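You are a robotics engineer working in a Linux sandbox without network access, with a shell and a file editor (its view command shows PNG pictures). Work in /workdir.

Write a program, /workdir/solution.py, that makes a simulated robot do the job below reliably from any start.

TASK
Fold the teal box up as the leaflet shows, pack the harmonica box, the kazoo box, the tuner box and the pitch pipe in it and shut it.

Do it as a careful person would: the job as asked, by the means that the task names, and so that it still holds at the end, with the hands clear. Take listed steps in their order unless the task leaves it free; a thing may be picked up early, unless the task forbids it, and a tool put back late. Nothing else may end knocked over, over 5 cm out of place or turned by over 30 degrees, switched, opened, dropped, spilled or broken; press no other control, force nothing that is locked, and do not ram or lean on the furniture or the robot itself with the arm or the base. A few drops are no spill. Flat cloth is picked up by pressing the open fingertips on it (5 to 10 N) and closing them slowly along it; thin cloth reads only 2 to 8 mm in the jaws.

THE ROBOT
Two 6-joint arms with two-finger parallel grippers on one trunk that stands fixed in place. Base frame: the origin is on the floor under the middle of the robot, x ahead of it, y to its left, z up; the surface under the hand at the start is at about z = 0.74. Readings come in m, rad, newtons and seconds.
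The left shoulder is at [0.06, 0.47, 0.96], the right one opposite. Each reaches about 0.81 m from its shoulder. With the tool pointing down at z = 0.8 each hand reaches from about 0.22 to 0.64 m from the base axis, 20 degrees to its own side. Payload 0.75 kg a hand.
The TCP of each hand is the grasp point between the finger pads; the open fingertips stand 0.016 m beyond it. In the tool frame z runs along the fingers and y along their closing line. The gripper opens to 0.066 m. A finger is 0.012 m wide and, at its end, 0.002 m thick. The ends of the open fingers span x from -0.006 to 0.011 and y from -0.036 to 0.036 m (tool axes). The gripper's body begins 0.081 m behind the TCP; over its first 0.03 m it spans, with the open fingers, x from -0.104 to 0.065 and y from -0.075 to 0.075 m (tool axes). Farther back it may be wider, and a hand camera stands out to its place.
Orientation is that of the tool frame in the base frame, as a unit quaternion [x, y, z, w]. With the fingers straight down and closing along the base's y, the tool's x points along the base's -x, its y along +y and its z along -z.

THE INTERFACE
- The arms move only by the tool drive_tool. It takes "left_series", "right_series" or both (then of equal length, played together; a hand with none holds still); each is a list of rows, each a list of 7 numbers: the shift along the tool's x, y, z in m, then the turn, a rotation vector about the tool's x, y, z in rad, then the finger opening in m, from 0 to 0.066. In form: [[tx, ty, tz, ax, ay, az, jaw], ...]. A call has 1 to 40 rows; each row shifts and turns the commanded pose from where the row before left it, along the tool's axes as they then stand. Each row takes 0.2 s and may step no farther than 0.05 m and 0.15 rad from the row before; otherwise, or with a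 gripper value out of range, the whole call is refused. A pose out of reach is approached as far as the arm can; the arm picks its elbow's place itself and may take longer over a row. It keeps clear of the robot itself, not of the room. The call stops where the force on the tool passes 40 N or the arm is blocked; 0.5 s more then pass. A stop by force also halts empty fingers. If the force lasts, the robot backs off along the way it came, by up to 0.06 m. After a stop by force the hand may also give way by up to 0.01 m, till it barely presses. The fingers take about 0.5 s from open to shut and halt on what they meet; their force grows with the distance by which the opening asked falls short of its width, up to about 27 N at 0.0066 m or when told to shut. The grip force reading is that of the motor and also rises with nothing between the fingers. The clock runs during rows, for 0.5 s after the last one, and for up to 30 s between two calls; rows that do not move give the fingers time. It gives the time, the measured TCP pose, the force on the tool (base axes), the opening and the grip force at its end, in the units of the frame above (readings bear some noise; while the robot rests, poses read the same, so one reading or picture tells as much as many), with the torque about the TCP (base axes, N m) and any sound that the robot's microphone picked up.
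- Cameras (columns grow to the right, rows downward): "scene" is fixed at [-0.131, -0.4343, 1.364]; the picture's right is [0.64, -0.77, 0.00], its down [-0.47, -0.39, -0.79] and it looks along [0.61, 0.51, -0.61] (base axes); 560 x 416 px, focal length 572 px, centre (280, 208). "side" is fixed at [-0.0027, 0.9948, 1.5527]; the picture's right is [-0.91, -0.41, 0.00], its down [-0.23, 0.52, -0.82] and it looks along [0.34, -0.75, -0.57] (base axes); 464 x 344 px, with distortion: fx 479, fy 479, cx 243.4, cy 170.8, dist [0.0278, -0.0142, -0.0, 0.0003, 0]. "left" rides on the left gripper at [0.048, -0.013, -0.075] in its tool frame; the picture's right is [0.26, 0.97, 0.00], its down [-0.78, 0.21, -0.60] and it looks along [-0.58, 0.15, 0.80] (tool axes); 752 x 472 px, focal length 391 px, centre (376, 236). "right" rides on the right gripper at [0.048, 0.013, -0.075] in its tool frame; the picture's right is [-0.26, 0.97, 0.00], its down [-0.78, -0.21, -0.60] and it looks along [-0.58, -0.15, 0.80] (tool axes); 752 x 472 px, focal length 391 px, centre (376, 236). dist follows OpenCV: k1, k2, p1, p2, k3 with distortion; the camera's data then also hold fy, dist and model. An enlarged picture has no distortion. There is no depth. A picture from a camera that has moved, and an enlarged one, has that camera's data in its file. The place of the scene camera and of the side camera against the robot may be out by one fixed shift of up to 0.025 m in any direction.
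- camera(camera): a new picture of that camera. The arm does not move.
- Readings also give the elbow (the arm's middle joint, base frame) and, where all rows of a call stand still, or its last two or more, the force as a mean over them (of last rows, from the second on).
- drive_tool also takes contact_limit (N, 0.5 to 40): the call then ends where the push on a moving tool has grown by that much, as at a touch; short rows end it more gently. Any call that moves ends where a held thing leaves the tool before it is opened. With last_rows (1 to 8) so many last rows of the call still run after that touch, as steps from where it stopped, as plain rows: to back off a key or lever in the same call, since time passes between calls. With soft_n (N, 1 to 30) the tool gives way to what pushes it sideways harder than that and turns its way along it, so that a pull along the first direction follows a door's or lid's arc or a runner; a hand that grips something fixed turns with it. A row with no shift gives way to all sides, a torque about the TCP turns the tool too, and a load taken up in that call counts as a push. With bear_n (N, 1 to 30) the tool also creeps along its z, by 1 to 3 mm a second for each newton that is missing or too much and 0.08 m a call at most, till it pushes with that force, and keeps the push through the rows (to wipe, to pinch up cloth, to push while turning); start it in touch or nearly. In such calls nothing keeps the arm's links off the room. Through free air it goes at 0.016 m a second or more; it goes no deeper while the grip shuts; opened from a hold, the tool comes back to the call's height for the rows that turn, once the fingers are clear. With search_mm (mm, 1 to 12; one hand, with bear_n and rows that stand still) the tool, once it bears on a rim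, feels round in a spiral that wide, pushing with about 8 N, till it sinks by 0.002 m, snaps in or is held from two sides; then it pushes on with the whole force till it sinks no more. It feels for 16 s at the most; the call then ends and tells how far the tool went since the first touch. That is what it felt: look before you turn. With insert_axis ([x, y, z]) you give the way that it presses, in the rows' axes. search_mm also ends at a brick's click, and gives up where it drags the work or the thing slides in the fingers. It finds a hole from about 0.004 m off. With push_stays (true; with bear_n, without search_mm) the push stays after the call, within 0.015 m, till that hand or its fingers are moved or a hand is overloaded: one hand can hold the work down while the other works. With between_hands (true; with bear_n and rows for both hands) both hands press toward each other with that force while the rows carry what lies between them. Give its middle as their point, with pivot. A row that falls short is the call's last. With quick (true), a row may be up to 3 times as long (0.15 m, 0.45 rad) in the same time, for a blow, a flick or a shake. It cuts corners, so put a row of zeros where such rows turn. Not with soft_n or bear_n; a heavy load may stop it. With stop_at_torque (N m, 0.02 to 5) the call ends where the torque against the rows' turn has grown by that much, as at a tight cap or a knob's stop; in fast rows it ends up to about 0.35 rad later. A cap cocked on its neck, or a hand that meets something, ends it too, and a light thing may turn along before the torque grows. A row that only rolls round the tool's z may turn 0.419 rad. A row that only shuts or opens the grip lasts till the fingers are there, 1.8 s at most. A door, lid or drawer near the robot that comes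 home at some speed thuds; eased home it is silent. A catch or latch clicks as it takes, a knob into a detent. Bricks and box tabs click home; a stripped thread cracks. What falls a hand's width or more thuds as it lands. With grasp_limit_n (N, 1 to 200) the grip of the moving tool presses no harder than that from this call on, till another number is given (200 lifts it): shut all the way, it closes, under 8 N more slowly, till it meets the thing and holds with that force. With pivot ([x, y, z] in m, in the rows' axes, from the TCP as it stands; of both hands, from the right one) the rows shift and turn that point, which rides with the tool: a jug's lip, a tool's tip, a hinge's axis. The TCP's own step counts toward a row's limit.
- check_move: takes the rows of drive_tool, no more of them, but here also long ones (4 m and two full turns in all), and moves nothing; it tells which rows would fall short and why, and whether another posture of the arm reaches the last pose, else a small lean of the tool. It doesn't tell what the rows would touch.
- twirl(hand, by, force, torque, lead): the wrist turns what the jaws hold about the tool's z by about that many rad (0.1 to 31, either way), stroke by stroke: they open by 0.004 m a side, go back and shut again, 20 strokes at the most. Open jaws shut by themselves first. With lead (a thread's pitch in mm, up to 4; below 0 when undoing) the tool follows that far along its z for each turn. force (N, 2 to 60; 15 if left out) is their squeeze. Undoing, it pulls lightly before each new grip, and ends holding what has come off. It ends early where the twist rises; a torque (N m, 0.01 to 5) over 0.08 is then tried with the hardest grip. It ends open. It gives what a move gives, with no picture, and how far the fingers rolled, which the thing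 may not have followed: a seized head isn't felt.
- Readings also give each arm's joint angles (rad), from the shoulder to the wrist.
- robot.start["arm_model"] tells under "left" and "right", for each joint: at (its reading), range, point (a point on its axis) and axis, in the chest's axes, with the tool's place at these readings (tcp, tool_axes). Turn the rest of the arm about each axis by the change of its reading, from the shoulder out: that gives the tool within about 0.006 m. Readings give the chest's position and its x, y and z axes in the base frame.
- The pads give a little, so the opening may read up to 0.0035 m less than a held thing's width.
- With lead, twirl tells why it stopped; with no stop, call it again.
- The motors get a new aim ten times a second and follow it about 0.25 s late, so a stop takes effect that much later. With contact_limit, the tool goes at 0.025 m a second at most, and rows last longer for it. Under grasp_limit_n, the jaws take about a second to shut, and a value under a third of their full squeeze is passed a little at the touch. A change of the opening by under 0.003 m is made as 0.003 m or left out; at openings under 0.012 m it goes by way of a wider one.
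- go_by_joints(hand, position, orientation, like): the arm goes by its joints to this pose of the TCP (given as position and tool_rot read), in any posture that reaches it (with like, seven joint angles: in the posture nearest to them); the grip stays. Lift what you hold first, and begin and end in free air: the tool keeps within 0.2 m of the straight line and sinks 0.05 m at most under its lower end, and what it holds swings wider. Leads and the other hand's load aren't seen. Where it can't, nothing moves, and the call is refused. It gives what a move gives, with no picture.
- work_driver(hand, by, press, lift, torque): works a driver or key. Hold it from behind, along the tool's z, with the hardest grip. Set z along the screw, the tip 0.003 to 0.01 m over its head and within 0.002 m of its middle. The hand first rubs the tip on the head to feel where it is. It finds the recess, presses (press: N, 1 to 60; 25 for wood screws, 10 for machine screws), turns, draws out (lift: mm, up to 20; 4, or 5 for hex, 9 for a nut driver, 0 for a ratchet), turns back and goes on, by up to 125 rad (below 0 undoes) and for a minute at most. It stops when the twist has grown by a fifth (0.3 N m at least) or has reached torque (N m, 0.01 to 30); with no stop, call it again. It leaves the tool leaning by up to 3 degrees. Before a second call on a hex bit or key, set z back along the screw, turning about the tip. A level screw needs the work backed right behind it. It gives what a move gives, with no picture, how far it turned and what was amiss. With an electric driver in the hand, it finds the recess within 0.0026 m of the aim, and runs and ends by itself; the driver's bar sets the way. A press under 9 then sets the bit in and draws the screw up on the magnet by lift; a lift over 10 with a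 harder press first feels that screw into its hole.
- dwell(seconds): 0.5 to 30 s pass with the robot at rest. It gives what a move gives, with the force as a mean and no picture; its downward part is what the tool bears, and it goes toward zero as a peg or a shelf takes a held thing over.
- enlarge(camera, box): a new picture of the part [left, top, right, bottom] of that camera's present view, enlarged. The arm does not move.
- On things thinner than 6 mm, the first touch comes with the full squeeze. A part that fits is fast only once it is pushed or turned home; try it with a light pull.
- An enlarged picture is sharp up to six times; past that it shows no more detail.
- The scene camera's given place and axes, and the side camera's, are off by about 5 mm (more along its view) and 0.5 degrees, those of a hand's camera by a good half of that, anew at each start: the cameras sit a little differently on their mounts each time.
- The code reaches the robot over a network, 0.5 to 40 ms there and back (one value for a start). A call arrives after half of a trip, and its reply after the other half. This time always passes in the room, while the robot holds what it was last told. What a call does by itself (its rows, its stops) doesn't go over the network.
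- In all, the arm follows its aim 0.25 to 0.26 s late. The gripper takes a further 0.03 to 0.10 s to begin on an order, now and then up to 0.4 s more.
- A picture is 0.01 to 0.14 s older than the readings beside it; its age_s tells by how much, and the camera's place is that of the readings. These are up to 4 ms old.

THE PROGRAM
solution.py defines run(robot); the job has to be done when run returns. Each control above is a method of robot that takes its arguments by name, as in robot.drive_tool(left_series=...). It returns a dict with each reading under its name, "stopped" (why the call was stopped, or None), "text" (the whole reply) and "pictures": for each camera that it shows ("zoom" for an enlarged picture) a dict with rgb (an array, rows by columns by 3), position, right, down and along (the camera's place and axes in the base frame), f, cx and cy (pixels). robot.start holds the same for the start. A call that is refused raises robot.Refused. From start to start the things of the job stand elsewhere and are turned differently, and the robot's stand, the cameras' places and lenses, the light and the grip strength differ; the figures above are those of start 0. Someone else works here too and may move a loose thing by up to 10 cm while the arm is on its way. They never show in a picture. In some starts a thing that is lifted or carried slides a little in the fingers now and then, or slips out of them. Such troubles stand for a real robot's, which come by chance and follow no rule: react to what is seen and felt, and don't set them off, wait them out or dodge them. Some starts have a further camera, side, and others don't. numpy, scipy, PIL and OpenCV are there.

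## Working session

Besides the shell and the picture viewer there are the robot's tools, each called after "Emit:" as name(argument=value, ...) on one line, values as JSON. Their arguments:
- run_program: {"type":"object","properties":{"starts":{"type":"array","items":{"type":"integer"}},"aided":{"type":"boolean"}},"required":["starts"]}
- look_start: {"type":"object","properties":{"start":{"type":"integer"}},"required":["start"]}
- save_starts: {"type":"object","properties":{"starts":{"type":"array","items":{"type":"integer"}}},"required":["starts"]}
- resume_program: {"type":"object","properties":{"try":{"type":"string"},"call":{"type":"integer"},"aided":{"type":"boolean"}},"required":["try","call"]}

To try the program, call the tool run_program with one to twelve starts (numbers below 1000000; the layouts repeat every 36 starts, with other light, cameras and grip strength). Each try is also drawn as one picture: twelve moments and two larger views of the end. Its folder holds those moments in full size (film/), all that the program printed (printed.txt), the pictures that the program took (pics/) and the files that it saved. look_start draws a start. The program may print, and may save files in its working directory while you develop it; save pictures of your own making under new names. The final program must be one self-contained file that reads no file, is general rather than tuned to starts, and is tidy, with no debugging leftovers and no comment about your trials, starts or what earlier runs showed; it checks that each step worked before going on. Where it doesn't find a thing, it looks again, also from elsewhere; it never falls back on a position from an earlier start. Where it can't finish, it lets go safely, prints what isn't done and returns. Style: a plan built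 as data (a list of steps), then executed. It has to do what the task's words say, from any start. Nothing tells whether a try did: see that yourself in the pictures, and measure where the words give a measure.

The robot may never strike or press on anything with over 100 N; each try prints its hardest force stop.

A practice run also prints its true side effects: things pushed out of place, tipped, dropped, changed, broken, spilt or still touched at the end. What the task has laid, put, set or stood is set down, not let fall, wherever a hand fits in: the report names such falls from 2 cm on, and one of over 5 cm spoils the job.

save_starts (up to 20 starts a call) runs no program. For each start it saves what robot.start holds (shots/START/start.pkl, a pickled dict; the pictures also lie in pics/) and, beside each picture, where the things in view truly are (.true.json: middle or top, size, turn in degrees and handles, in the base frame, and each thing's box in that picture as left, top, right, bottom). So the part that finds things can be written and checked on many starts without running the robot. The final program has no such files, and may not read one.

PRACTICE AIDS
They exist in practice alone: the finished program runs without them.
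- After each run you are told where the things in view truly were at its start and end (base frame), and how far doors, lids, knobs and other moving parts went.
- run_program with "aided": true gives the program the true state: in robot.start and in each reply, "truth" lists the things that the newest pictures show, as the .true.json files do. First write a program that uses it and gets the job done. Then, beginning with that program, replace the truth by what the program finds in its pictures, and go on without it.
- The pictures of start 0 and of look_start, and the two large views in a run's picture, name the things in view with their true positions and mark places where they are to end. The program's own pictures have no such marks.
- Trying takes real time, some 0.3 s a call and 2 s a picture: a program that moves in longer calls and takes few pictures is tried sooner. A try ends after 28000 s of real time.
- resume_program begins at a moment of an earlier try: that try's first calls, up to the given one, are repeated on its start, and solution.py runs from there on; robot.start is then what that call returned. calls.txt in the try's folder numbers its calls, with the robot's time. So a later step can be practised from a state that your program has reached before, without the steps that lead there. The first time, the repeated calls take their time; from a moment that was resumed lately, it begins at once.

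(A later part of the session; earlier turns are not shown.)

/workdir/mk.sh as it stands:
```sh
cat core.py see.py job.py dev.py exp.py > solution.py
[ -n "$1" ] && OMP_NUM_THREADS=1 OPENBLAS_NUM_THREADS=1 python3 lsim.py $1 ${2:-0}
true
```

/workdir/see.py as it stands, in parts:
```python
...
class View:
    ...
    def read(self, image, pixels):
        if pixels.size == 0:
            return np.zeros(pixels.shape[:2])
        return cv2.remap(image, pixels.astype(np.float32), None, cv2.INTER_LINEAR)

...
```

```bash
cd /workdir && cat dev.py exp.py && cat batch.sh
```

```text
import pickle,os,traceback,time
_P=dict(kv.split('=') for kv in os.environ.get('PAR','').split())
def PAR(k,v): return float(_P.get(k,v))
LOG=open('log.txt','w')
def log(*a):
    print(*[np.round(x,3) if isinstance(x,(np.ndarray,float,np.floating)) else x for x in a],file=LOG); LOG.flush()
SH={'left side':'LS','right side':'RS','front wall':'FW','back wall':'BW','left front ear':'LF','right front ear':'RF','left back ear':'LB','right back ear':'RB','wall top':'WT','inner wall':'IW','lid':'LID','lid flap':'FL','left lid wing':'LW','right lid wing':'RW'}
RESCUE=False
class Dev(Job):
    def __init__(s,robot):
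        s.truth={}; s.cur=set(); s.seen={}; s.n=0; s.local=getattr(robot,'local',False) is True; s.rec=[]
        Job.__init__(s,robot)
    def note(s,r):
        for t in r.get('truth',[]): s.truth[t['name']]=t
        if 'truth' in r: s.cur={t['name'] for t in r['truth']}
        if r.get('pictures'): s.pics=r['pictures']
        if r['stopped']: log('   STOP',r['stopped'][:110])
        for l in r['text'].split('\n'):
            if l.startswith(('heard','TOUCH','CLICK')): log('   SOUND',l[:120])
        return Job.note(s,r)
    def cam(s,c):
        if not s.local: s.view(c)
    def view(s,c):
        v=Job.view(s,c); s.n+=1
        if s.local:
            v.crossings=lambda at,normal,reach:np.zeros((len(at),4)); return v
        s.rec.append(dict(camera=c,reply={k:x for k,x in s.last.items() if k not in('pictures','text')},picture={k:x for k,x in s.pics[c].items() if k!='rgb'},x=s.belief.x.copy(),P=s.belief.P.astype(np.float32)))
        return v
    def dump(s):
        if not s.local: pickle.dump(dict(rec=s.rec,gain=s.gain,start={k:x for k,x in s.robot.start.items() if k!='pictures'}),open('rec.pkl','wb'))
    def true_x(s):
        x=s.belief.x.copy()
        if 'teal box' in s.cur: t=s.truth['teal box']; x[24:27]=[*t['centre'][:2],np.radians(t['yaw'])]
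        for k,n in enumerate(CREASES):
            if 'teal box '+n in s.cur: x[27+k]=np.radians(s.truth['teal box '+n]['now'])
        return x
    def state(s,tag,extra=''):
        o=[]
        if 'teal box' in s.truth:
            t=s.truth['teal box']; at=np.array([t['centre'][0]*1000,t['centre'][1]*1000,t['yaw']])
            if np.abs(at-s.seen.get('at',0)).max()>2: s.seen['at']=at; o.append('box %d,%d,%d'%tuple(at))
            if t['tilt']: o.append('tilt%d'%t['tilt'])
        for k,v in SH.items():
            if 'teal box '+k in s.truth:
                a=s.truth['teal box '+k]['now']
                if abs(a-s.seen.get(v,0))>2.5: s.seen[v]=a; o.append('%s=%.0f'%(v,a))
        log('%.0f'%s.last['clock'],tag,*o,extra)
    def felt(s,h): a=s.arm[h]; return '%s F%s miss%s'%(h[0],np.round(s.box.R.T@s.last[h+'_ft_force']).astype(int),np.round(1000*s.box.R.T@(a.pose()[0]-a.target()[0])).astype(int))
    def snap(s):
        if 'RESUME' in globals():
            for c in s.gain:
                if c not in HANDS:
                    v=s.first[c]; u=v.pixels(s.box.at(0,-50,30))[0]; w=v.f*0.15/v.pixels(s.box.at(0,-50,30))[1]
                    s.note(s.robot.enlarge(camera=c,box=[int(max(0,u[0]-w)),int(max(0,u[1]-w*.75)),int(u[0]+w),int(u[1]+w*.75)]))
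    def trouble(s,e): s.state('TROUBLE',' | '.join('%s:%d'%(f.name,f.lineno) for f in traceback.extract_tb(e.__traceback__)[1:])+' '+repr(e)[:300])
    def tell(s,*a):
        Job.tell(s,*a)
        if s.local: s.belief.x=s.true_x()
    def look(s,hand,*creases):
        if s.local: s.belief.x=s.true_x()
        ok=Job.look(s,hand,*creases); view,fit=s.shown
        if s.local: s.belief.x=s.true_x(); s.belief.x[:24]=0; s.arm['left'].offset=s.arm['right'].offset=np.zeros(6)
        else: s.rec[-1].update(creases=creases,ok=ok)
        d=s.true_x()-s.belief.x if 'teal box' in s.cur else 0*fit.x; e=-np.degrees(d[27:41]); e[2]+=e[1]; e[1]=0; sd=np.degrees(np.sqrt(np.diag(fit.P))[27:41])
        arm=s.arm[hand]; G=np.zeros((3,47)); G[:,Belief.ARM[hand].start:Belief.ARM[hand].start+6]=arm.jacobian(arm.q)[2][:3]; G[:2,24:26]=-np.eye(2)
        s.state('look%d %s%s %d/%d'%(s.n,hand[0],'' if ok else ' BAD' if not fit.good else ' UNSEEN',fit.found.sum(),len(fit.found)),
            '| '+' '.join('%s=%.0f~%.1f'%(SH[c],s.angle(c),sd[CREASES.index(c)]) for c in creases)+' sd%.1f'%(1000*np.sqrt(np.diag(G@fit.P@G.T).max()))+
            (' err %.0f,%.0f,%.0f '%(-1000*d[24],-1000*d[25],-np.degrees(d[26]))+' '.join('%s%+.0f'%(SH[c],x) for c,x in zip(CREASES,e) if abs(x)>(2 if c in creases else 6)) if 'teal box' in s.cur and not s.local else ''))
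        if RESCUE and ok and not s.local and 'teal box' in s.cur and s.last['clock']>60:
            for c in creases:
                k=CREASES.index(c)
                if abs(e[k])>7: log('   RESCUE',c); s.expect(c,s.angle(c)-e[k],2)
        return ok
    def report_board(s):
        if 'goods board' in s.truth:
            t=s.truth['goods board']; log('board at',s.board.p[:2],s.board.yaw,'err',1000*(s.board.p[:2]-t['centre'][:2]),(s.board.yaw-t['yaw'])%180-90)
    def report_good(s,name,F,merit,cell):
        t=s.truth.get(name)
        log('   spot%d %s cell %d merit %.2f'%(s.n,name,cell*1000,merit),*(('err',(1000*(F.p[:2]-t['centre'][:2])).round(0),round((F.yaw-t['yaw'])%180-90),'z',t['centre'][2],'tilt',t['tilt']) if t else (F.p,F.yaw)))
_find_board,_spot_good=find_board,spot_good
def local_board(job):
    t=job.truth['goods board']; job.board=Frame(t['centre'],t['yaw']+90)
    for x in (-70,70): job.gaze('right',job.board.at(x,0),190,tilt=-5)
    job.park('right'); job.report_board(); job.edge=min(job.board.solid(300,130,8)[:,0].min(),job.box.all(footprint(job))[:,0].min())
def spot_good(job,name,views,near,*a):
    if not job.local: return _spot_good(job,name,views,near,*a)
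    t=job.truth[name]; return resting_at(job,np.array(t['centre']),near.yaw if 'pipe' in name else near.yaw+(t['yaw']-near.yaw)%180-90)
def run(robot):
    job,plan=resume(robot) if 'RESUME' in globals() else (Dev(robot),list(enumerate(PLAN)))
    if job.local and 'setup' in globals(): plan=setup(job,plan)
    try:
        for k,(what,place,step,*args) in [p for p in plan if p[0]<=PAR('last',LAST)]:
            if job.local and step is find_board: step=local_board
            job.seen.clear(); job.state('== %d %s'%(k,what))
            carry_out(job,place,step,*args); job.dump()
        job.seen.clear(); job.state('== END')
    except Exception as e:
        log('FAILED',' | '.join('%s:%d'%(f.name,f.lineno) for f in traceback.extract_tb(e.__traceback__)),repr(e)[:400]); job.seen.clear(); job.state('== END')
    job.dump()
    for h in HANDS: log(h,1000*job.belief.x[Belief.ARM[h]].round(4))
LAST=99
if "first" in _P: TRIES=int(PAR("tries",1))
def setup(job,plan):
    first=int(PAR('first',0))
    if not first: return plan
    f={}
    if first>5: f.update(LS=PAR('S',81),RS=PAR('S',81)+2,LB=-7,RB=-10)
    if first>7: f.update(LF=77,RF=77)
    if first>10: f.update(LS=(90,82),RS=(90,82),LF=(90,77),RF=(90,77),FW=(90,45),WT=(90,50),IW=(90,55))
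    if first>12: f.update(LB=87,RB=87)
    if first>15: f.update(LW=91,RW=91,FL=52)
    if first>16: f.update(BW=33)
    f.update({k:PAR(k,0) for k in('BW','LID','LB','RB') if k in _P})
    if 'FW' in _P: f.update(FW=PAR('FW',0),WT=PAR('WT',0),IW=PAR('IW',0))
    if first>10: job.robot.latch()
    job.robot.setfold(**f); job.note(job.robot.reply()); job.belief.x=job.true_x(); job.park('right','left'); local_board(job); job.robot.trace=int(PAR('trace',0))
    return [p for p in plan if first<=p[0] and p[0] not in eval(_P.get('skip','[]'))]
# sh batch.sh "starts" : local runs, two at a time, logs in tmp/L<start>.txt
cp solution.py tmp/sol_batch.py
echo $1 | tr ' ' '\n' | xargs -P 2 -I{} sh -c 'W={} SOL=/workdir/tmp/sol_batch.py OMP_NUM_THREADS=1 OPENBLAS_NUM_THREADS=1 python3 lsim.py {} ${SEED:-0} > tmp/L{}.txt 2>&1'
for s in $1; do echo "$s: $(grep -c STOP tmp/L$s.txt) stops; $(grep -h TOUCH tmp/L$s.txt | tr -d '\n' | sed 's/SOUND//g;s/  */ /g' | cut -c1-100) $(grep '^[0-9]* == ' tmp/L$s.txt | tail -2 | head -1 | cut -c1-32) $(grep FAILED tmp/L$s.txt | cut -c8-220)"; done
```

```bash
cd /workdir && grep -n "force %\|'force\|stopped" lsim.py | cut -c1-260 | head; sed -n '/== 16/,$p' runs/054_start48/log.txt | cut -c1-170 | grep -v "^   spot"
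```

```text
125:    def reply(s,stopped=None):
126:        r=dict(clock=s.d.time,stopped=stopped,text='\n'.join(['chest']+s.events),pictures={}); s.events=[]
155:                        why=' '.join(c for c in s.contacts().split() if 'left' in c or 'right' in c); s.tick(0.5); return s.reply('force %.0f row %d/%d %s %s'%(np.linalg.norm(F),i+1,len(ser[h]),why,s.q(h).round(2)))
1048 == 16 raise the back wall box 416,151,2 LS=90 RS=90 FW=89 LF=90 RF=90 LB=87 RB=88 WT=93 IW=86 FL=57 LW=90 RW=94 
    place [0.33 0.18] -15 cost 378 slack [-10, -10, -9, 41]
1053 look71 l 172/176 | LS=89~0.4 sd0.6 err -2,-3,0 
1066 look72 l 141/185 box 330,181,-15 | LS=89~0.4 sd0.7 err -1,-3,-0 
1071 look73 l 151/168 | FL=57~0.7 sd0.7 err -1,-4,-0 
1079   bears tilt2 right z 52.5 push 17 F [-0.  2. 24.]
1088   lifted tilt3 LID=13 FL=46 gap 2.0
1092   lowered tilt3 LID=-0 FL=56 
1102   upright tilt3 LID=9 
    tell [np.int64(162), np.int64(167), np.int64(158), np.int64(167)]
1122 look75 r 188/208 BW=30 LID=-0 | BW=30~1.1 LID=-0~1.4 sd1.4 err 0,-1,-0 
1122 == 17 pack the harmonica box box 332,181,-15 LS=90 RS=90 FW=89 BW=30 LF=90 RF=90 LB=87 RB=88 WT=92 IW=87 FL=56 LW=90 RW=94 
    place [0.33 0.18] -15 cost 374 slack [-10, -10, -9, 41]
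1128 look76 l 278/286 |  sd0.8 err -1,-2,-1 
1148   gripped tilt 35 gap 33.3 grip 26
1153 look80 l 245/264 |  sd0.9 err -1,-3,-1 
1164 == 18 pack the kazoo box box 334,179,-14 LS=90 RS=90 FW=89 BW=30 LF=90 RF=90 LB=87 RB=88 WT=92 IW=87 FL=56 LW=90 RW=94 
    place [0.33 0.18] -15 cost 351 slack [-10, -10, -9, 41]
1166 look82 l 241/283 |  sd0.8 err -3,-1,-1 
1184   gripped tilt 32 gap 28.5 grip 26
1190 look86 l 256/268 |  sd0.9 err -1,-3,-1 
1201 == 19 pack the tuner box box 334,179,-14 LS=90 RS=90 FW=89 BW=30 LF=90 RF=90 LB=87 RB=88 WT=92 IW=87 FL=56 LW=90 RW=94 
    place [0.33 0.18] -15 cost 364 slack [-10, -10, -9, 41]
1204 look88 l 309/319 |  sd0.8 err -1,-3,-1 
1221   gripped tilt 35 gap 42.5 grip 26
1226 look92 l 283/305 |  sd0.9 err -1,-3,-1 
1236 == 20 pack the pitch pipe box 331,179,-15 LS=89 RS=90 FW=89 BW=29 LF=90 RF=90 LB=87 RB=88 WT=92 IW=87 FL=56 LW=90 RW=94 
    place [0.33 0.18] -15 cost 371 slack [-10, -10, -9, 41]
1238 look94 l 304/321 |  sd0.8 err 0,-3,0 
1255   gripped tilt 20 gap 46.0 grip 26
1262 look98 l 292/318 |  sd0.9 err -2,-3,-0 
1272 == 21 see that all is packed box 331,179,-15 LS=89 RS=90 FW=89 BW=29 LF=90 RF=90 LB=87 RB=88 WT=92 IW=87 FL=56 LW=90 RW=94 
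    place [0.33 0.18] -15 cost 367 slack [-10, -10, -9, 41]
1275 look100 r 133/154 |  sd1.2 err -1,-2,-0 
1280 == 22 shut the lid box 331,179,-15 LS=89 RS=90 FW=89 BW=29 LF=90 RF=90 LB=87 RB=88 WT=92 IW=87 FL=56 LW=90 RW=94 
    place [0.33 0.18] -15 cost 354 slack [-10, -10, -9, 41]
1283 look102 r 203/215 | BW=29~0.6 LID=0~0.8 sd1.3 err -1,-1,-0 
1296   bears right z 52.4 push 17 F [ 2. 11. 21.]
1305   over LID=52 
1312   both BW=90 LID=60 FL=72 
1317   behind BW=86 
1320   tuck BW=89 FL=120 left 83.0 miss [ 0.5 -4.3  0.2]
1322   tuck LB=90 LID=77 left 81.9 miss [ 0.6 -4.7 -1.9]
1325   opened LID=82 FL=94 
1326   pressed LID=94 FL=86 tip [-23.5 -43.6  46.3]
    tell [np.int64(120), np.int64(-39), np.int64(-109), np.int64(-16), np.int64(123)]
1349 look104 r 166/178 | LID=92~1.0 sd1.2 err -2,0,-0 LID-3
1353 == END box 331,178,-15 LS=90 RS=90 FW=89 BW=88 LF=90 RF=90 LB=90 RB=90 WT=92 IW=87 LID=94 FL=86 LW=90 RW=94 
left [-2.8 -1.5 -2.2 26.6  4.5 13.8 -3.5 -0.4 -0.7  3.4  3.4  0.1]
right [-34.5  -9.   10.9  50.7  51.3 -35.   -0.8  -1.7  -0.6  -5.3   1.8  -0.2]
```

```bash
cd /workdir && cp job.py job_058.py && cp core.py core_058.py && cp see.py see_058.py && sh mk.sh && python3 -c "import ast;ast.parse(open('solution.py').read())"; df -h /workdir | tail -1
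```

```text
/dev/vda        252G  4.4G   77G   6% /
```

Emit:
run_program(starts=[10,18,53,49,38,43,46,47,50,52,54,55], aided=true)

```text
start 10: the program ran to its end; ended at 1334 s after 1445 calls; force stops 1, the hardest at 40 N; side effects: none; picture: runs/058_start10/film.png
truly, at the start (base frame, m): teal box middle [0.354, 0.142, 0.741], turned -11.0 degrees; harmonica box middle [0.426, -0.177, 0.759], turned 67.0 degrees; teal box inside top [0.354, 0.144, 0.743], turned -11.0 degrees; kazoo box middle [0.358, -0.15, 0.759], turned 70.0 degrees; tuner box middle [0.496, -0.205, 0.759], turned 64.0 degrees; pitch pipe middle [0.287, -0.121, 0.757], turned 68.0 degrees; teal box front wall middle [0.334, 0.043, 0.741], turned to -0.0 degrees (shut 90.0, open 0.0); teal box wall top middle [0.329, 0.016, 0.741], turned to -0.0 degrees (shut 90.0, open 0.0); teal box inner wall middle [0.324, -0.01, 0.741], turned to 0.0 degrees (shut 90.0, open 0.0); teal box left front ear middle [0.216, 0.065, 0.741], turned to -0.0 degrees (shut 90.0, open 0.0); teal box right front ear middle [0.452, 0.018, 0.741], turned to -0.0 degrees (shut 90.0, open 0.0); teal box left side middle [0.236, 0.165, 0.741], turned to 0.0 degrees (shut 90.0, open 0.0); teal box right side middle [0.472, 0.119, 0.741], turned to 0.0 degrees (shut 90.0, open 0.0); goods board middle [0.389, -0.162, 0.744], turned 68.0 degrees; teal box back wall middle [0.374, 0.241, 0.741], turned to -0.0 degrees (shut 90.0, open 0.0); teal box left back ear middle [0.255, 0.264, 0.741], turned to 0.0 degrees (shut 90.0, open 0.0)
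truly, at the end (base frame, m): teal box middle [0.344, 0.084, 0.741], turned -21.0 degrees; teal box inside top [0.345, 0.085, 0.743], turned -21.0 degrees; kazoo box middle [0.353, 0.081, 0.754], turned 68.0 degrees; tuner box middle [0.309, 0.127, 0.754], turned 69.0 degrees; pitch pipe middle [0.289, 0.073, 0.752], turned 80.0 degrees; goods board middle [0.389, -0.162, 0.744], turned 68.0 degrees; recorder foot joint middle [0.33, 0.63, 0.762], turned -90.0 degrees; teal box wall top middle [0.318, 0.015, 0.789], turned to 92.4 degrees (shut 90.0, open 0.0); teal box right front ear middle [0.382, -0.009, 0.766], turned to 89.6 degrees (shut 90.0, open 0.0); teal box left back ear middle [0.305, 0.177, 0.766], turned to 89.5 degrees (shut 90.0, open 0.0); teal box front wall middle [0.317, 0.012, 0.766], turned to 89.4 degrees (shut 90.0, open 0.0); teal box inner wall middle [0.32, 0.018, 0.766], turned to 86.7 degrees (shut 90.0, open 0.0); teal box lid flap middle [0.321, 0.022, 0.763], turned to 86.6 degrees (shut 90.0, open 0.0); teal box back wall middle [0.371, 0.156, 0.766], turned to 89.2 degrees (shut 90.0, open 0.0); teal box left front ear middle [0.255, 0.039, 0.766], turned to 89.6 degrees (shut 90.0, open 0.0); recorder middle joint middle [0.267, 0.705, 0.76], turned -90.0 degrees
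truly, parts that move: teal box front wall turns from 90 (shut) to 0 (open) degrees: -0 at the start, -3.9 to 93 on the way, 89.4 at the end; teal box wall top turns from 90 (shut) to 0 (open) degrees: -0 at the start, -0.1 to 97.6 on the way, 92.4 at the end; teal box inner wall turns from 90 (shut) to 0 (open) degrees: 0 at the start, 0 to 110.2 on the way, 86.7 at the end; teal box left front ear turns from 90 (shut) to 0 (open) degrees: -0 at the start, -18.6 to 147 on the way, 89.6 at the end; teal box right front ear turns from 90 (shut) to 0 (open) degrees: -0 at the start, -24.4 to 146.4 on the way, 89.6 at the end; teal box left side turns from 90 (shut) to 0 (open) degrees: 0 at the start, 0 to 145.9 on the way, 89.5 at the end; teal box right side turns from 90 (shut) to 0 (open) degrees: 0 at the start, 0 to 147.4 on the way, 89.5 at the end; teal box back wall turns from 90 (shut) to 0 (open) degrees: -0 at the start, -1.1 to 90.5 on the way, 89.2 at the end

start 18: the program ran to its end; ended at 1402 s after 1502 calls; force stops 3, the hardest at 43 N; side effects: none; picture: runs/058_start18/film.png
truly, at the start (base frame, m): teal box middle [0.377, 0.196, 0.741], turned 31.0 degrees; harmonica box middle [0.384, -0.098, 0.759], turned -89.0 degrees; teal box inside top [0.376, 0.197, 0.743], turned 31.0 degrees; kazoo box middle [0.457, -0.095, 0.759], turned -86.0 degrees; tuner box middle [0.309, -0.102, 0.759], turned -92.0 degrees; pitch pipe middle [0.534, -0.091, 0.757], turned -87.0 degrees; teal box front wall middle [0.43, 0.109, 0.741], turned to -0.0 degrees (shut 90.0, open 0.0); teal box left side middle [0.274, 0.133, 0.741], turned to 0.0 degrees (shut 90.0, open 0.0); teal box back wall middle [0.325, 0.282, 0.741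], turned to -0.0 degrees (shut 90.0, open 0.0); teal box wall top middle [0.444, 0.086, 0.741], turned to -0.0 degrees (shut 90.0, open 0.0); teal box right side middle [0.481, 0.258, 0.741], turned to 0.0 degrees (shut 90.0, open 0.0); teal box left front ear middle [0.327, 0.046, 0.741], turned to -0.0 degrees (shut 90.0, open 0.0); teal box inner wall middle [0.458, 0.063, 0.741], turned to -0.0 degrees (shut 90.0, open 0.0); goods board middle [0.424, -0.096, 0.744], turned -87.0 degrees; teal box left back ear middle [0.222, 0.219, 0.741], turned to 0.0 degrees (shut 90.0, open 0.0); teal box right front ear middle [0.534, 0.17, 0.741], turned to -0.0 degrees (shut 90.0, open 0.0)
truly, at the end (base frame, m): teal box middle [0.36, 0.094, 0.741], turned -20.0 degrees; harmonica box middle [0.407, 0.079, 0.754], turned -109.0 degrees; teal box inside top [0.36, 0.096, 0.743], turned -20.0 degrees; kazoo box middle [0.364, 0.09, 0.754], turned -110.0 degrees; tuner box middle [0.324, 0.138, 0.754], turned -109.0 degrees; pitch pipe middle [0.304, 0.082, 0.752], turned -59.0 degrees; goods board middle [0.424, -0.096, 0.744], turned -87.0 degrees; teal box left back ear middle [0.319, 0.187, 0.766], turned to 89.5 degrees (shut 90.0, open 0.0); teal box wall top middle [0.335, 0.025, 0.789], turned to 91.4 degrees (shut 90.0, open 0.0); teal box right front ear middle [0.398, 0.002, 0.766], turned to 89.6 degrees (shut 90.0, open 0.0); recorder foot joint middle [0.329, 0.68, 0.762], turned -90.0 degrees; teal box front wall middle [0.333, 0.022, 0.766], turned to 89.4 degrees (shut 90.0, open 0.0); teal box back wall middle [0.386, 0.166, 0.766], turned to 89.5 degrees (shut 90.0, open 0.0); teal box inner wall middle [0.336, 0.029, 0.766], turned to 87.8 degrees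 (shut 90.0, open 0.0); teal box lid flap middle [0.337, 0.032, 0.763], turned to 86.9 degrees (shut 90.0, open 0.0); teal box left lid wing middle [0.274, 0.128, 0.768], turned to 90.5 degrees (shut 90.0, open 0.0)
truly, parts that move: teal box front wall turns from 90 (shut) to 0 (open) degrees: -0 at the start, -3.4 to 92 on the way, 89.4 at the end; teal box left side turns from 90 (shut) to 0 (open) degrees: 0 at the start, 0 to 145.2 on the way, 89.5 at the end; teal box back wall turns from 90 (shut) to 0 (open) degrees: -0 at the start, -1.4 to 90.5 on the way, 89.5 at the end; teal box wall top turns from 90 (shut) to 0 (open) degrees: -0 at the start, -0.1 to 97.1 on the way, 91.4 at the end; teal box right side turns from 90 (shut) to 0 (open) degrees: 0 at the start, 0 to 148.5 on the way, 89.5 at the end; teal box left front ear turns from 90 (shut) to 0 (open) degrees: -0 at the start, -16.8 to 146.6 on the way, 89.6 at the end; teal box inner wall turns from 90 (shut) to 0 (open) degrees: -0 at the start, -1.3 to 108.7 on the way, 87.8 at the end; teal box left back ear turns from 90 (shut) to 0 (open) degrees: 0 at the start, -16.9 to 171.1 on the way, 89.5 at the end

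start 53: the program ran to its end; ended at 1434 s after 1550 calls; force stops 2, the hardest at 40 N; side effects: none; picture: runs/058_start53/film.png
truly, at the start (base frame, m): teal box middle [0.37, 0.276, 0.741], turned -1.0 degrees; harmonica box middle [0.386, -0.05, 0.759], turned -116.0 degrees; teal box inside top [0.37, 0.278, 0.743], turned -1.0 degrees; kazoo box middle [0.452, -0.08, 0.759], turned -113.0 degrees; tuner box middle [0.317, -0.019, 0.759], turned -119.0 degrees; pitch pipe middle [0.522, -0.111, 0.757], turned -114.0 degrees; teal box front wall middle [0.369, 0.175, 0.741], turned to -0.0 degrees (shut 90.0, open 0.0); teal box back wall middle [0.371, 0.377, 0.741], turned to -0.0 degrees (shut 90.0, open 0.0); teal box right side middle [0.491, 0.275, 0.741], turned to 0.0 degrees (shut 90.0, open 0.0); teal box wall top middle [0.369, 0.148, 0.741], turned to -0.0 degrees (shut 90.0, open 0.0); teal box left side middle [0.249, 0.277, 0.741], turned to 0.0 degrees (shut 90.0, open 0.0); teal box right front ear middle [0.49, 0.173, 0.741], turned to -0.0 degrees (shut 90.0, open 0.0); teal box right back ear middle [0.491, 0.375, 0.741], turned to 0.0 degrees (shut 90.0, open 0.0); teal box inner wall middle [0.368, 0.121, 0.741], turned to 0.0 degrees (shut 90.0, open 0.0); teal box left front ear middle [0.248, 0.175, 0.741], turned to -0.0 degrees (shut 90.0, open 0.0); teal box left back ear middle [0.25, 0.378, 0.741], turned to 0.0 degrees (shut 90.0, open 0.0)
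truly, at the end (base frame, m): teal box middle [0.357, 0.13, 0.741], turned -20.0 degrees; harmonica box middle [0.408, 0.116, 0.754], turned -109.0 degrees; teal box inside top [0.358, 0.132, 0.743], turned -20.0 degrees; kazoo box middle [0.366, 0.131, 0.754], turned -110.0 degrees; tuner box middle [0.324, 0.176, 0.754], turned -110.0 degrees; teal box left back ear middle [0.317, 0.223, 0.766], turned to 89.5 degrees (shut 90.0, open 0.0); goods board middle [0.422, -0.066, 0.744], turned -114.0 degrees; teal box back wall middle [0.384, 0.203, 0.766], turned to 88.7 degrees (shut 90.0, open 0.0); teal box left lid wing middle [0.272, 0.166, 0.768], turned to 89.0 degrees (shut 90.0, open 0.0); teal box left side middle [0.266, 0.163, 0.766], turned to 89.6 degrees (shut 90.0, open 0.0); teal box lid middle [0.359, 0.136, 0.786], turned to 94.0 degrees (shut 90.0, open 0.0); teal box right back ear middle [0.448, 0.175, 0.766], turned to 89.5 degrees (shut 90.0, open 0.0); teal box right front ear middle [0.395, 0.038, 0.766], turned to 89.6 degrees (shut 90.0, open 0.0); teal box wall top middle [0.332, 0.061, 0.789], turned to 91.5 degrees (shut 90.0, open 0.0); teal box front wall middle [0.33, 0.058, 0.766], turned to 89.4 degrees (shut 90.0, open 0.0); teal box inner wall middle [0.333, 0.065, 0.766], turned to 87.6 degrees (shut 90.0, open 0.0)
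truly, parts that move: teal box front wall turns from 90 (shut) to 0 (open) degrees: -0 at the start, -4 to 91.9 on the way, 89.4 at the end; teal box back wall turns from 90 (shut) to 0 (open) degrees: -0 at the start, -0.9 to 90.5 on the way, 88.7 at the end; teal box right side turns from 90 (shut) to 0 (open) degrees: 0 at the start, 0 to 145.7 on the way, 89.3 at the end; teal box wall top turns from 90 (shut) to 0 (open) degrees: -0 at the start, -0 to 97.4 on the way, 91.5 at the end; teal box left side turns from 90 (shut) to 0 (open) degrees: 0 at the start, 0 to 145.6 on the way, 89.6 at the end; teal box right front ear turns from 90 (shut) to 0 (open) degrees: -0 at the start, -17.3 to 146.3 on the way, 89.6 at the end; teal box right back ear turns from 90 (shut) to 0 (open) degrees: 0 at the start, -17.4 to 172 on the way, 89.5 at the end; teal box inner wall turns from 90 (shut) to 0 (open) degrees: 0 at the start, 0 to 105.4 on the way, 87.6 at the end

start 49: the program ran to its end; ended at 1392 s after 1459 calls; force stops 3, the hardest at 42 N; side effects: none; picture: runs/058_start49/film.png
truly, at the start (base frame, m): teal box middle [0.501, 0.277, 0.741], turned 28.0 degrees; harmonica box middle [0.498, -0.054, 0.759], turned 106.0 degrees; teal box inside top [0.5, 0.279, 0.743], turned 28.0 degrees; kazoo box middle [0.428, -0.076, 0.759], turned 109.0 degrees; tuner box middle [0.57, -0.032, 0.759], turned 103.0 degrees; pitch pipe middle [0.355, -0.099, 0.757], turned 107.0 degrees; goods board middle [0.46, -0.066, 0.744], turned 107.0 degrees; teal box left front ear middle [0.443, 0.13, 0.741], turned to -0.0 degrees (shut 90.0, open 0.0); teal box left side middle [0.395, 0.22, 0.741], turned to 0.0 degrees (shut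 90.0, open 0.0); teal box left back ear middle [0.347, 0.308, 0.741], turned to 0.0 degrees (shut 90.0, open 0.0); teal box left lid wing middle [0.309, 0.4, 0.741], turned to 0.0 degrees (shut 90.0, open 0.0); teal box inner wall middle [0.574, 0.141, 0.741], turned to -0.0 degrees (shut 90.0, open 0.0); teal box back wall middle [0.453, 0.366, 0.741], turned to -0.0 degrees (shut 90.0, open 0.0); teal box front wall middle [0.549, 0.188, 0.741], turned to -0.0 degrees (shut 90.0, open 0.0); teal box wall top middle [0.562, 0.164, 0.741], turned to -0.0 degrees (shut 90.0, open 0.0); teal box lid middle [0.408, 0.45, 0.741], turned to 0.0 degrees (shut 90.0, open 0.0)
truly, at the end (base frame, m): teal box middle [0.351, 0.103, 0.741], turned -20.0 degrees; harmonica box middle [0.404, 0.09, 0.754], turned 70.0 degrees; teal box inside top [0.352, 0.105, 0.743], turned -20.0 degrees; kazoo box middle [0.36, 0.102, 0.754], turned 69.0 degrees; tuner box middle [0.315, 0.147, 0.754], turned 79.0 degrees; pitch pipe middle [0.298, 0.091, 0.752], turned 125.0 degrees; teal box left back ear middle [0.311, 0.196, 0.766], turned to 89.6 degrees (shut 90.0, open 0.0); goods board middle [0.46, -0.066, 0.744], turned 107.0 degrees; teal box back wall middle [0.378, 0.175, 0.766], turned to 89.7 degrees (shut 90.0, open 0.0); teal box wall top middle [0.326, 0.034, 0.789], turned to 92.3 degrees (shut 90.0, open 0.0); teal box right front ear middle [0.389, 0.011, 0.766], turned to 89.6 degrees (shut 90.0, open 0.0); recorder foot joint middle [0.38, 0.68, 0.762], turned -90.0 degrees; teal box front wall middle [0.325, 0.031, 0.766], turned to 89.4 degrees (shut 90.0, open 0.0); teal box left lid wing middle [0.267, 0.137, 0.768], turned to 92.4 degrees (shut 90.0, open 0.0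); teal box inner wall middle [0.327, 0.038, 0.766], turned to 86.8 degrees (shut 90.0, open 0.0); teal box left side middle [0.26, 0.136, 0.766], turned to 89.5 degrees (shut 90.0, open 0.0)
truly, parts that move: teal box left front ear turns from 90 (shut) to 0 (open) degrees: -0 at the start, -22.1 to 146.9 on the way, 89.6 at the end; teal box left side turns from 90 (shut) to 0 (open) degrees: 0 at the start, 0 to 147.3 on the way, 89.5 at the end; teal box left back ear turns from 90 (shut) to 0 (open) degrees: 0 at the start, -22.2 to 172 on the way, 89.6 at the end; teal box left lid wing turns from 90 (shut) to 0 (open) degrees: 0 at the start, 0 to 166.6 on the way, 92.4 at the end; teal box inner wall turns from 90 (shut) to 0 (open) degrees: -0 at the start, -0 to 110.4 on the way, 86.8 at the end; teal box back wall turns from 90 (shut) to 0 (open) degrees: -0 at the start, -1.4 to 90.5 on the way, 89.7 at the end; teal box front wall turns from 90 (shut) to 0 (open) degrees: -0 at the start, -4.2 to 91.9 on the way, 89.4 at the end; teal box wall top turns from 90 (shut) to 0 (open) degrees: -0 at the start, -0.1 to 97.1 on the way, 92.3 at the end

start 38: the program ran to its end; ended at 1349 s after 1437 calls; force stops 2, the hardest at 40 N; side effects: none; picture: runs/058_start38/film.png
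truly, at the start (base frame, m): teal box middle [0.399, 0.106, 0.741], turned 19.0 degrees; harmonica box middle [0.383, -0.19, 0.759], turned -88.0 degrees; teal box inside top [0.398, 0.107, 0.743], turned 19.0 degrees; kazoo box middle [0.456, -0.186, 0.759], turned -85.0 degrees; tuner box middle [0.309, -0.195, 0.759], turned -91.0 degrees; pitch pipe middle [0.533, -0.181, 0.757], turned -86.0 degrees; goods board middle [0.423, -0.188, 0.744], turned -86.0 degrees; teal box left side middle [0.285, 0.066, 0.741], turned to 0.0 degrees (shut 90.0, open 0.0); teal box left front ear middle [0.318, -0.031, 0.741], turned to -0.0 degrees (shut 90.0, open 0.0); teal box left back ear middle [0.252, 0.161, 0.741], turned to 0.0 degrees (shut 90.0, open 0.0); teal box front wall middle [0.432, 0.01, 0.741], turned to -0.0 degrees (shut 90.0, open 0.0); teal box wall top middle [0.441, -0.016, 0.741], turned to -0.0 degrees (shut 90.0, open 0.0); teal box inner wall middle [0.449, -0.041, 0.741], turned to -0.0 degrees (shut 90.0, open 0.0); teal box back wall middle [0.366, 0.201, 0.741], turned to -0.0 degrees (shut 90.0, open 0.0); teal box left lid wing middle [0.229, 0.258, 0.741], turned to 0.0 degrees (shut 90.0, open 0.0); teal box right side middle [0.513, 0.145, 0.741], turned to 0.0 degrees (shut 90.0, open 0.0)
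truly, at the end (base frame, m): teal box middle [0.354, 0.088, 0.741], turned -21.0 degrees; harmonica box middle [0.406, 0.076, 0.754], turned -111.0 degrees; teal box inside top [0.355, 0.089, 0.743], turned -21.0 degrees; kazoo box middle [0.36, 0.083, 0.754], turned -110.0 degrees; tuner box middle [0.322, 0.127, 0.754], turned -111.0 degrees; pitch pipe middle [0.299, 0.073, 0.752], turned -48.0 degrees; goods board middle [0.423, -0.188, 0.744], turned -86.0 degrees; recorder foot joint middle [0.332, 0.547, 0.763], turned -89.0 degrees; recorder middle joint middle [0.268, 0.621, 0.76], turned -89.0 degrees; recorder rest middle [0.301, 0.623, 0.746], turned -89.0 degrees; teal box left back ear middle [0.315, 0.181, 0.766], turned to 89.5 degrees (shut 90.0, open 0.0); teal box wall top middle [0.328, 0.019, 0.789], turned to 92.6 degrees (shut 90.0, open 0.0); recorder head joint middle [0.33, 0.664, 0.763], turned -89.0 degrees; teal box front wall middle [0.327, 0.016, 0.766], turned to 89.4 degrees (shut 90.0, open 0.0); teal box inner wall middle [0.33, 0.023, 0.766], turned to 86.6 degrees (shut 90.0, open 0.0); teal box back wall middle [0.382, 0.16, 0.766], turned to 89.3 degrees (shut 90.0, open 0.0)
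truly, parts that move: teal box left side turns from 90 (shut) to 0 (open) degrees: 0 at the start, 0 to 145.4 on the way, 89.5 at the end; teal box left front ear turns from 90 (shut) to 0 (open) degrees: -0 at the start, -17.5 to 147.1 on the way, 89.6 at the end; teal box left back ear turns from 90 (shut) to 0 (open) degrees: 0 at the start, -17.6 to 172 on the way, 89.5 at the end; teal box front wall turns from 90 (shut) to 0 (open) degrees: -0 at the start, -4.3 to 92 on the way, 89.4 at the end; teal box wall top turns from 90 (shut) to 0 (open) degrees: -0 at the start, -0.1 to 97 on the way, 92.6 at the end; teal box inner wall turns from 90 (shut) to 0 (open) degrees: -0 at the start, -1.3 to 110.4 on the way, 86.6 at the end; teal box back wall turns from 90 (shut) to 0 (open) degrees: -0 at the start, -1 to 90.5 on the way, 89.3 at the end; teal box left lid wing turns from 90 (shut) to 0 (open) degrees: 0 at the start, 0 to 166.6 on the way, 89.3 at the end

start 43: the program ran to its end; ended at 1353 s after 1446 calls; force stops 3, the hardest at 40 N; side effects: none; picture: runs/058_start43/film.png
truly, at the start (base frame, m): teal box middle [0.395, 0.158, 0.741], turned -20.0 degrees; harmonica box middle [0.379, -0.142, 0.759], turned -110.0 degrees; teal box inside top [0.396, 0.159, 0.743], turned -20.0 degrees; kazoo box middle [0.448, -0.164, 0.759], turned -107.0 degrees; tuner box middle [0.308, -0.119, 0.759], turned -113.0 degrees; pitch pipe middle [0.522, -0.188, 0.757], turned -108.0 degrees; teal box front wall middle [0.36, 0.063, 0.741], turned to -0.0 degrees (shut 90.0, open 0.0); teal box wall top middle [0.351, 0.037, 0.741], turned to -0.0 degrees (shut 90.0, open 0.0); teal box left front ear middle [0.247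, 0.104, 0.741], turned to -0.0 degrees (shut 90.0, open 0.0); teal box left side middle [0.282, 0.2, 0.741], turned to 0.0 degrees (shut 90.0, open 0.0); teal box inner wall middle [0.341, 0.012, 0.741], turned to 0.0 degrees (shut 90.0, open 0.0); goods board middle [0.417, -0.154, 0.744], turned -108.0 degrees; teal box back wall middle [0.43, 0.252, 0.741], turned to -0.0 degrees (shut 90.0, open 0.0); teal box right front ear middle [0.473, 0.02, 0.741], turned to -0.0 degrees (shut 90.0, open 0.0); teal box right side middle [0.508, 0.116, 0.741], turned to 0.0 degrees (shut 90.0, open 0.0); teal box left back ear middle [0.317, 0.294, 0.741], turned to 0.0 degrees (shut 90.0, open 0.0)
truly, at the end (base frame, m): teal box middle [0.357, 0.085, 0.741], turned -18.0 degrees; harmonica box middle [0.41, 0.07, 0.754], turned -108.0 degrees; teal box inside top [0.357, 0.087, 0.743], turned -18.0 degrees; kazoo box middle [0.365, 0.087, 0.754], turned -108.0 degrees; tuner box middle [0.326, 0.126, 0.754], turned -107.0 degrees; pitch pipe middle [0.307, 0.071, 0.752], turned -68.0 degrees; goods board middle [0.417, -0.154, 0.744], turned -108.0 degrees; recorder foot joint middle [0.33, 0.63, 0.762], turned -90.0 degrees; teal box wall top middle [0.333, 0.016, 0.789], turned to 92.7 degrees (shut 90.0, open 0.0); teal box left back ear middle [0.314, 0.177, 0.766], turned to 89.5 degrees (shut 90.0, open 0.0); teal box front wall middle [0.332, 0.012, 0.766], turned to 89.4 degrees (shut 90.0, open 0.0); teal box inner wall middle [0.335, 0.019, 0.766], turned to 86.4 degrees (shut 90.0, open 0.0); teal box lid flap middle [0.336, 0.023, 0.763], turned to 86.7 degrees (shut 90.0, open 0.0); teal box back wall middle [0.381, 0.158, 0.766], turned to 89.4 degrees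 (shut 90.0, open 0.0); recorder middle joint middle [0.267, 0.705, 0.76], turned -90.0 degrees; recorder rest middle [0.3, 0.705, 0.746], turned -90.0 degrees
truly, parts that move: teal box front wall turns from 90 (shut) to 0 (open) degrees: -0 at the start, -3.9 to 92.2 on the way, 89.4 at the end; teal box wall top turns from 90 (shut) to 0 (open) degrees: -0 at the start, -0 to 94.6 on the way, 92.7 at the end; teal box left front ear turns from 90 (shut) to 0 (open) degrees: -0 at the start, -20.1 to 145.6 on the way, 89.6 at the end; teal box left side turns from 90 (shut) to 0 (open) degrees: 0 at the start, 0 to 146.6 on the way, 89.5 at the end; teal box inner wall turns from 90 (shut) to 0 (open) degrees: 0 at the start, -1.6 to 109.5 on the way, 86.4 at the end; teal box back wall turns from 90 (shut) to 0 (open) degrees: -0 at the start, -1 to 90.5 on the way, 89.4 at the end; teal box right front ear turns from 90 (shut) to 0 (open) degrees: -0 at the start, -22.3 to 145.9 on the way, 89.6 at the end; teal box right side turns from 90 (shut) to 0 (open) degrees: 0 at the start, 0 to 145.9 on the way, 89.5 at the end

start 46: the program ran to its end; ended at 1419 s after 1517 calls; force stops 3, the hardest at 44 N; side effects: none; picture: runs/058_start46/film.png
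truly, at the start (base frame, m): teal box middle [0.354, 0.142, 0.741], turned -11.0 degrees; harmonica box middle [0.426, -0.177, 0.759], turned 67.0 degrees; teal box inside top [0.354, 0.144, 0.743], turned -11.0 degrees; kazoo box middle [0.358, -0.15, 0.759], turned 70.0 degrees; tuner box middle [0.496, -0.205, 0.759], turned 64.0 degrees; pitch pipe middle [0.287, -0.121, 0.757], turned 68.0 degrees; goods board middle [0.389, -0.162, 0.744], turned 68.0 degrees; teal box front wall middle [0.334, 0.043, 0.741], turned to -0.0 degrees (shut 90.0, open 0.0); teal box wall top middle [0.329, 0.016, 0.741], turned to -0.0 degrees (shut 90.0, open 0.0); teal box inner wall middle [0.324, -0.01, 0.741], turned to 0.0 degrees (shut 90.0, open 0.0); teal box right front ear middle [0.452, 0.018, 0.741], turned to -0.0 degrees (shut 90.0, open 0.0); teal box left front ear middle [0.216, 0.065, 0.741], turned to -0.0 degrees (shut 90.0, open 0.0); teal box right side middle [0.472, 0.119, 0.741], turned to 0.0 degrees (shut 90.0, open 0.0); teal box left side middle [0.236, 0.165, 0.741], turned to 0.0 degrees (shut 90.0, open 0.0); teal box back wall middle [0.374, 0.241, 0.741], turned to -0.0 degrees (shut 90.0, open 0.0); teal box right back ear middle [0.492, 0.217, 0.741], turned to 0.0 degrees (shut 90.0, open 0.0)
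truly, at the end (base frame, m): teal box middle [0.347, 0.081, 0.741], turned -20.0 degrees; harmonica box middle [0.399, 0.068, 0.754], turned 70.0 degrees; kazoo box middle [0.353, 0.084, 0.754], turned 71.0 degrees; tuner box middle [0.312, 0.127, 0.754], turned 71.0 degrees; pitch pipe middle [0.291, 0.066, 0.752], turned 83.0 degrees; goods board middle [0.389, -0.162, 0.744], turned 68.0 degrees; recorder foot joint middle [0.33, 0.63, 0.762], turned -90.0 degrees; teal box wall top middle [0.322, 0.011, 0.789], turned to 92.8 degrees (shut 90.0, open 0.0); teal box right front ear middle [0.386, -0.011, 0.766], turned to 89.6 degrees (shut 90.0, open 0.0); teal box left back ear middle [0.306, 0.173, 0.766], turned to 89.5 degrees (shut 90.0, open 0.0); teal box front wall middle [0.321, 0.008, 0.766], turned to 89.4 degrees (shut 90.0, open 0.0); teal box inner wall middle [0.324, 0.015, 0.766], turned to 86.3 degrees (shut 90.0, open 0.0); teal box lid flap middle [0.325, 0.019, 0.763], turned to 86.7 degrees (shut 90.0, open 0.0); teal box back wall middle [0.373, 0.153, 0.766], turned to 89.3 degrees (shut 90.0, open 0.0); recorder middle joint middle [0.267, 0.705, 0.76], turned -90.0 degrees; recorder rest middle [0.3, 0.705, 0.746], turned -90.0 degrees
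truly, parts that move: teal box front wall turns from 90 (shut) to 0 (open) degrees: -0 at the start, -4.4 to 92.3 on the way, 89.4 at the end; teal box wall top turns from 90 (shut) to 0 (open) degrees: -0 at the start, -0.2 to 97.4 on the way, 92.8 at the end; teal box inner wall turns from 90 (shut) to 0 (open) degrees: 0 at the start, -0.2 to 110.5 on the way, 86.3 at the end; teal box right front ear turns from 90 (shut) to 0 (open) degrees: -0 at the start, -28.6 to 145.7 on the way, 89.6 at the end; teal box left front ear turns from 90 (shut) to 0 (open) degrees: -0 at the start, -23 to 148.3 on the way, 89.6 at the end; teal box right side turns from 90 (shut) to 0 (open) degrees: 0 at the start, 0 to 148.1 on the way, 89.5 at the end; teal box left side turns from 90 (shut) to 0 (open) degrees: 0 at the start, 0 to 147.5 on the way, 89.5 at the end; teal box back wall turns from 90 (shut) to 0 (open) degrees: -0 at the start, -1 to 90.5 on the way, 89.3 at the end

start 47: the program ran to its end; ended at 1397 s after 1500 calls; force stops 1, the hardest at 40 N; side effects: none; picture: runs/058_start47/film.png
truly, at the start (base frame, m): teal box middle [0.447, 0.222, 0.741], turned 38.0 degrees; harmonica box middle [0.464, -0.114, 0.759], turned 104.0 degrees; teal box inside top [0.445, 0.223, 0.743], turned 38.0 degrees; kazoo box middle [0.393, -0.134, 0.759], turned 107.0 degrees; tuner box middle [0.536, -0.094, 0.759], turned 101.0 degrees; pitch pipe middle [0.319, -0.154, 0.757], turned 105.0 degrees; goods board middle [0.425, -0.125, 0.744], turned 105.0 degrees; teal box left front ear middle [0.416, 0.067, 0.741], turned to -0.0 degrees (shut 90.0, open 0.0); teal box left side middle [0.352, 0.147, 0.741], turned to 0.0 degrees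 (shut 90.0, open 0.0); teal box left back ear middle [0.29, 0.225, 0.741], turned to 0.0 degrees (shut 90.0, open 0.0); teal box back wall middle [0.384, 0.301, 0.741], turned to -0.0 degrees (shut 90.0, open 0.0); teal box left lid wing middle [0.236, 0.309, 0.741], turned to 0.0 degrees (shut 90.0, open 0.0); teal box front wall middle [0.509, 0.143, 0.741], turned to -0.0 degrees (shut 90.0, open 0.0); teal box lid middle [0.325, 0.375, 0.741], turned to -0.0 degrees (shut 90.0, open 0.0); teal box wall top middle [0.526, 0.121, 0.741], turned to -0.0 degrees (shut 90.0, open 0.0); teal box right side middle [0.541, 0.297, 0.741], turned to 0.0 degrees (shut 90.0, open 0.0)
truly, at the end (base frame, m): teal box middle [0.359, 0.085, 0.741], turned -20.0 degrees; harmonica box middle [0.411, 0.07, 0.754], turned 71.0 degrees; teal box inside top [0.36, 0.086, 0.743], turned -20.0 degrees; kazoo box middle [0.365, 0.084, 0.754], turned 71.0 degrees; tuner box middle [0.327, 0.131, 0.754], turned 70.0 degrees; pitch pipe middle [0.305, 0.073, 0.752], turned 125.0 degrees; goods board middle [0.425, -0.125, 0.744], turned 105.0 degrees; teal box left back ear middle [0.318, 0.177, 0.766], turned to 89.5 degrees (shut 90.0, open 0.0); teal box wall top middle [0.335, 0.015, 0.789], turned to 91.5 degrees (shut 90.0, open 0.0); teal box right front ear middle [0.398, -0.007, 0.766], turned to 89.6 degrees (shut 90.0, open 0.0); teal box front wall middle [0.334, 0.012, 0.766], turned to 89.4 degrees (shut 90.0, open 0.0); teal box inner wall middle [0.336, 0.019, 0.766], turned to 87.7 degrees (shut 90.0, open 0.0); teal box lid flap middle [0.337, 0.022, 0.763], turned to 86.9 degrees (shut 90.0, open 0.0); teal box back wall middle [0.385, 0.157, 0.766], turned to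 89.5 degrees (shut 90.0, open 0.0); recorder foot joint middle [0.38, 0.68, 0.762], turned -90.0 degrees; teal box left front ear middle [0.271, 0.038, 0.766], turned to 89.6 degrees (shut 90.0, open 0.0)
truly, parts that move: teal box left front ear turns from 90 (shut) to 0 (open) degrees: -0 at the start, -17.7 to 147 on the way, 89.6 at the end; teal box left side turns from 90 (shut) to 0 (open) degrees: 0 at the start, 0 to 145.6 on the way, 89.5 at the end; teal box left back ear turns from 90 (shut) to 0 (open) degrees: 0 at the start, -17.8 to 170.8 on the way, 89.5 at the end; teal box back wall turns from 90 (shut) to 0 (open) degrees: -0 at the start, -1.1 to 90.5 on the way, 89.5 at the end; teal box left lid wing turns from 90 (shut) to 0 (open) degrees: 0 at the start, 0 to 164.8 on the way, 90.3 at the end; teal box front wall turns from 90 (shut) to 0 (open) degrees: -0 at the start, -2.5 to 92.5 on the way, 89.4 at the end; teal box lid turns from 90 (shut) to 0 (open) degrees: -0 at the start, -0.6 to 93.1 on the way, 93.1 at the end; teal box wall top turns from 90 (shut) to 0 (open) degrees: -0 at the start, -0.2 to 97.5 on the way, 91.5 at the end

start 50: the program ran to its end; ended at 1512 s after 1561 calls; force stops 4, the hardest at 44 N; side effects: none; picture: runs/058_start50/film.png
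truly, at the start (base frame, m): teal box middle [0.47, 0.192, 0.741], turned -30.0 degrees; harmonica box middle [0.394, -0.122, 0.759], turned -76.0 degrees; teal box inside top [0.471, 0.193, 0.743], turned -30.0 degrees; kazoo box middle [0.465, -0.102, 0.759], turned -73.0 degrees; tuner box middle [0.322, -0.142, 0.759], turned -79.0 degrees; pitch pipe middle [0.539, -0.081, 0.757], turned -74.0 degrees; goods board middle [0.433, -0.111, 0.744], turned -74.0 degrees; teal box left front ear middle [0.314, 0.164, 0.741], turned to -0.0 degrees (shut 90.0, open 0.0); teal box wall top middle [0.405, 0.081, 0.741], turned to -0.0 degrees (shut 90.0, open 0.0); teal box front wall middle [0.419, 0.105, 0.741], turned to -0.0 degrees (shut 90.0, open 0.0); teal box inner wall middle [0.392, 0.058, 0.741], turned to 0.0 degrees (shut 90.0, open 0.0); teal box left side middle [0.366, 0.253, 0.741], turned to 0.0 degrees (shut 90.0, open 0.0); teal box right front ear middle [0.522, 0.042, 0.741], turned to -0.0 degrees (shut 90.0, open 0.0); teal box left back ear middle [0.417, 0.339, 0.741], turned to 0.0 degrees (shut 90.0, open 0.0); teal box back wall middle [0.521, 0.279, 0.741], turned to -0.0 degrees (shut 90.0, open 0.0); teal box right side middle [0.574, 0.131, 0.741], turned to 0.0 degrees (shut 90.0, open 0.0)
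truly, at the end (base frame, m): teal box middle [0.364, 0.085, 0.741], turned -21.0 degrees; harmonica box middle [0.415, 0.07, 0.754], turned -111.0 degrees; teal box inside top [0.364, 0.087, 0.743], turned -21.0 degrees; kazoo box middle [0.37, 0.086, 0.754], turned -111.0 degrees; tuner box middle [0.322, -0.142, 0.759], turned -79.0 degrees; pitch pipe middle [0.539, -0.081, 0.757], turned -74.0 degrees; teal box lid flap middle [0.451, 0.309, 0.864], turned to 47.5 degrees (shut 90.0, open 0.0); teal box left lid wing middle [0.339, 0.277, 0.823], turned to 89.2 degrees (shut 90.0, open 0.0); teal box lid middle [0.428, 0.25, 0.806], turned to 0.0 degrees (shut 90.0, open 0.0); goods board middle [0.433, -0.111, 0.744], turned -74.0 degrees; teal box left back ear middle [0.326, 0.179, 0.766], turned to 88.8 degrees (shut 90.0, open 0.0); teal box right lid wing middle [0.51, 0.21, 0.823], turned to 94.0 degrees (shut 90.0, open 0.0); teal box wall top middle [0.337, 0.017, 0.789], turned to 91.7 degrees (shut 90.0, open 0.0); teal box right front ear middle [0.399, -0.008, 0.765], turned to 89.6 degrees (shut 90.0, open 0.0); teal box front wall middle [0.336, 0.013, 0.766], turned to 89.4 degrees (shut 90.0, open 0.0); teal box back wall middle [0.399, 0.175, 0.755], turned to 32.8 degrees (shut 90.0, open 0.0)
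truly, parts that move: teal box left front ear turns from 90 (shut) to 0 (open) degrees: -0 at the start, -37 to 147.9 on the way, 89.6 at the end; teal box wall top turns from 90 (shut) to 0 (open) degrees: -0 at the start, -0.1 to 97.5 on the way, 91.7 at the end; teal box front wall turns from 90 (shut) to 0 (open) degrees: -0 at the start, -5.6 to 92.4 on the way, 89.4 at the end; teal box inner wall turns from 90 (shut) to 0 (open) degrees: 0 at the start, 0 to 110.7 on the way, 87.4 at the end; teal box left side turns from 90 (shut) to 0 (open) degrees: 0 at the start, 0 to 149.7 on the way, 89.8 at the end; teal box right front ear turns from 90 (shut) to 0 (open) degrees: -0 at the start, -13 to 146.3 on the way, 89.6 at the end; teal box left back ear turns from 90 (shut) to 0 (open) degrees: 0 at the start, -37 to 171.5 on the way, 88.8 at the end; teal box back wall turns from 90 (shut) to 0 (open) degrees: -0 at the start, -0.8 to 33 on the way, 32.8 at the end

start 52: the program ran to its end; ended at 1348 s after 1420 calls; force stops 1, the hardest at 40 N; side effects: none; picture: runs/058_start52/film.png
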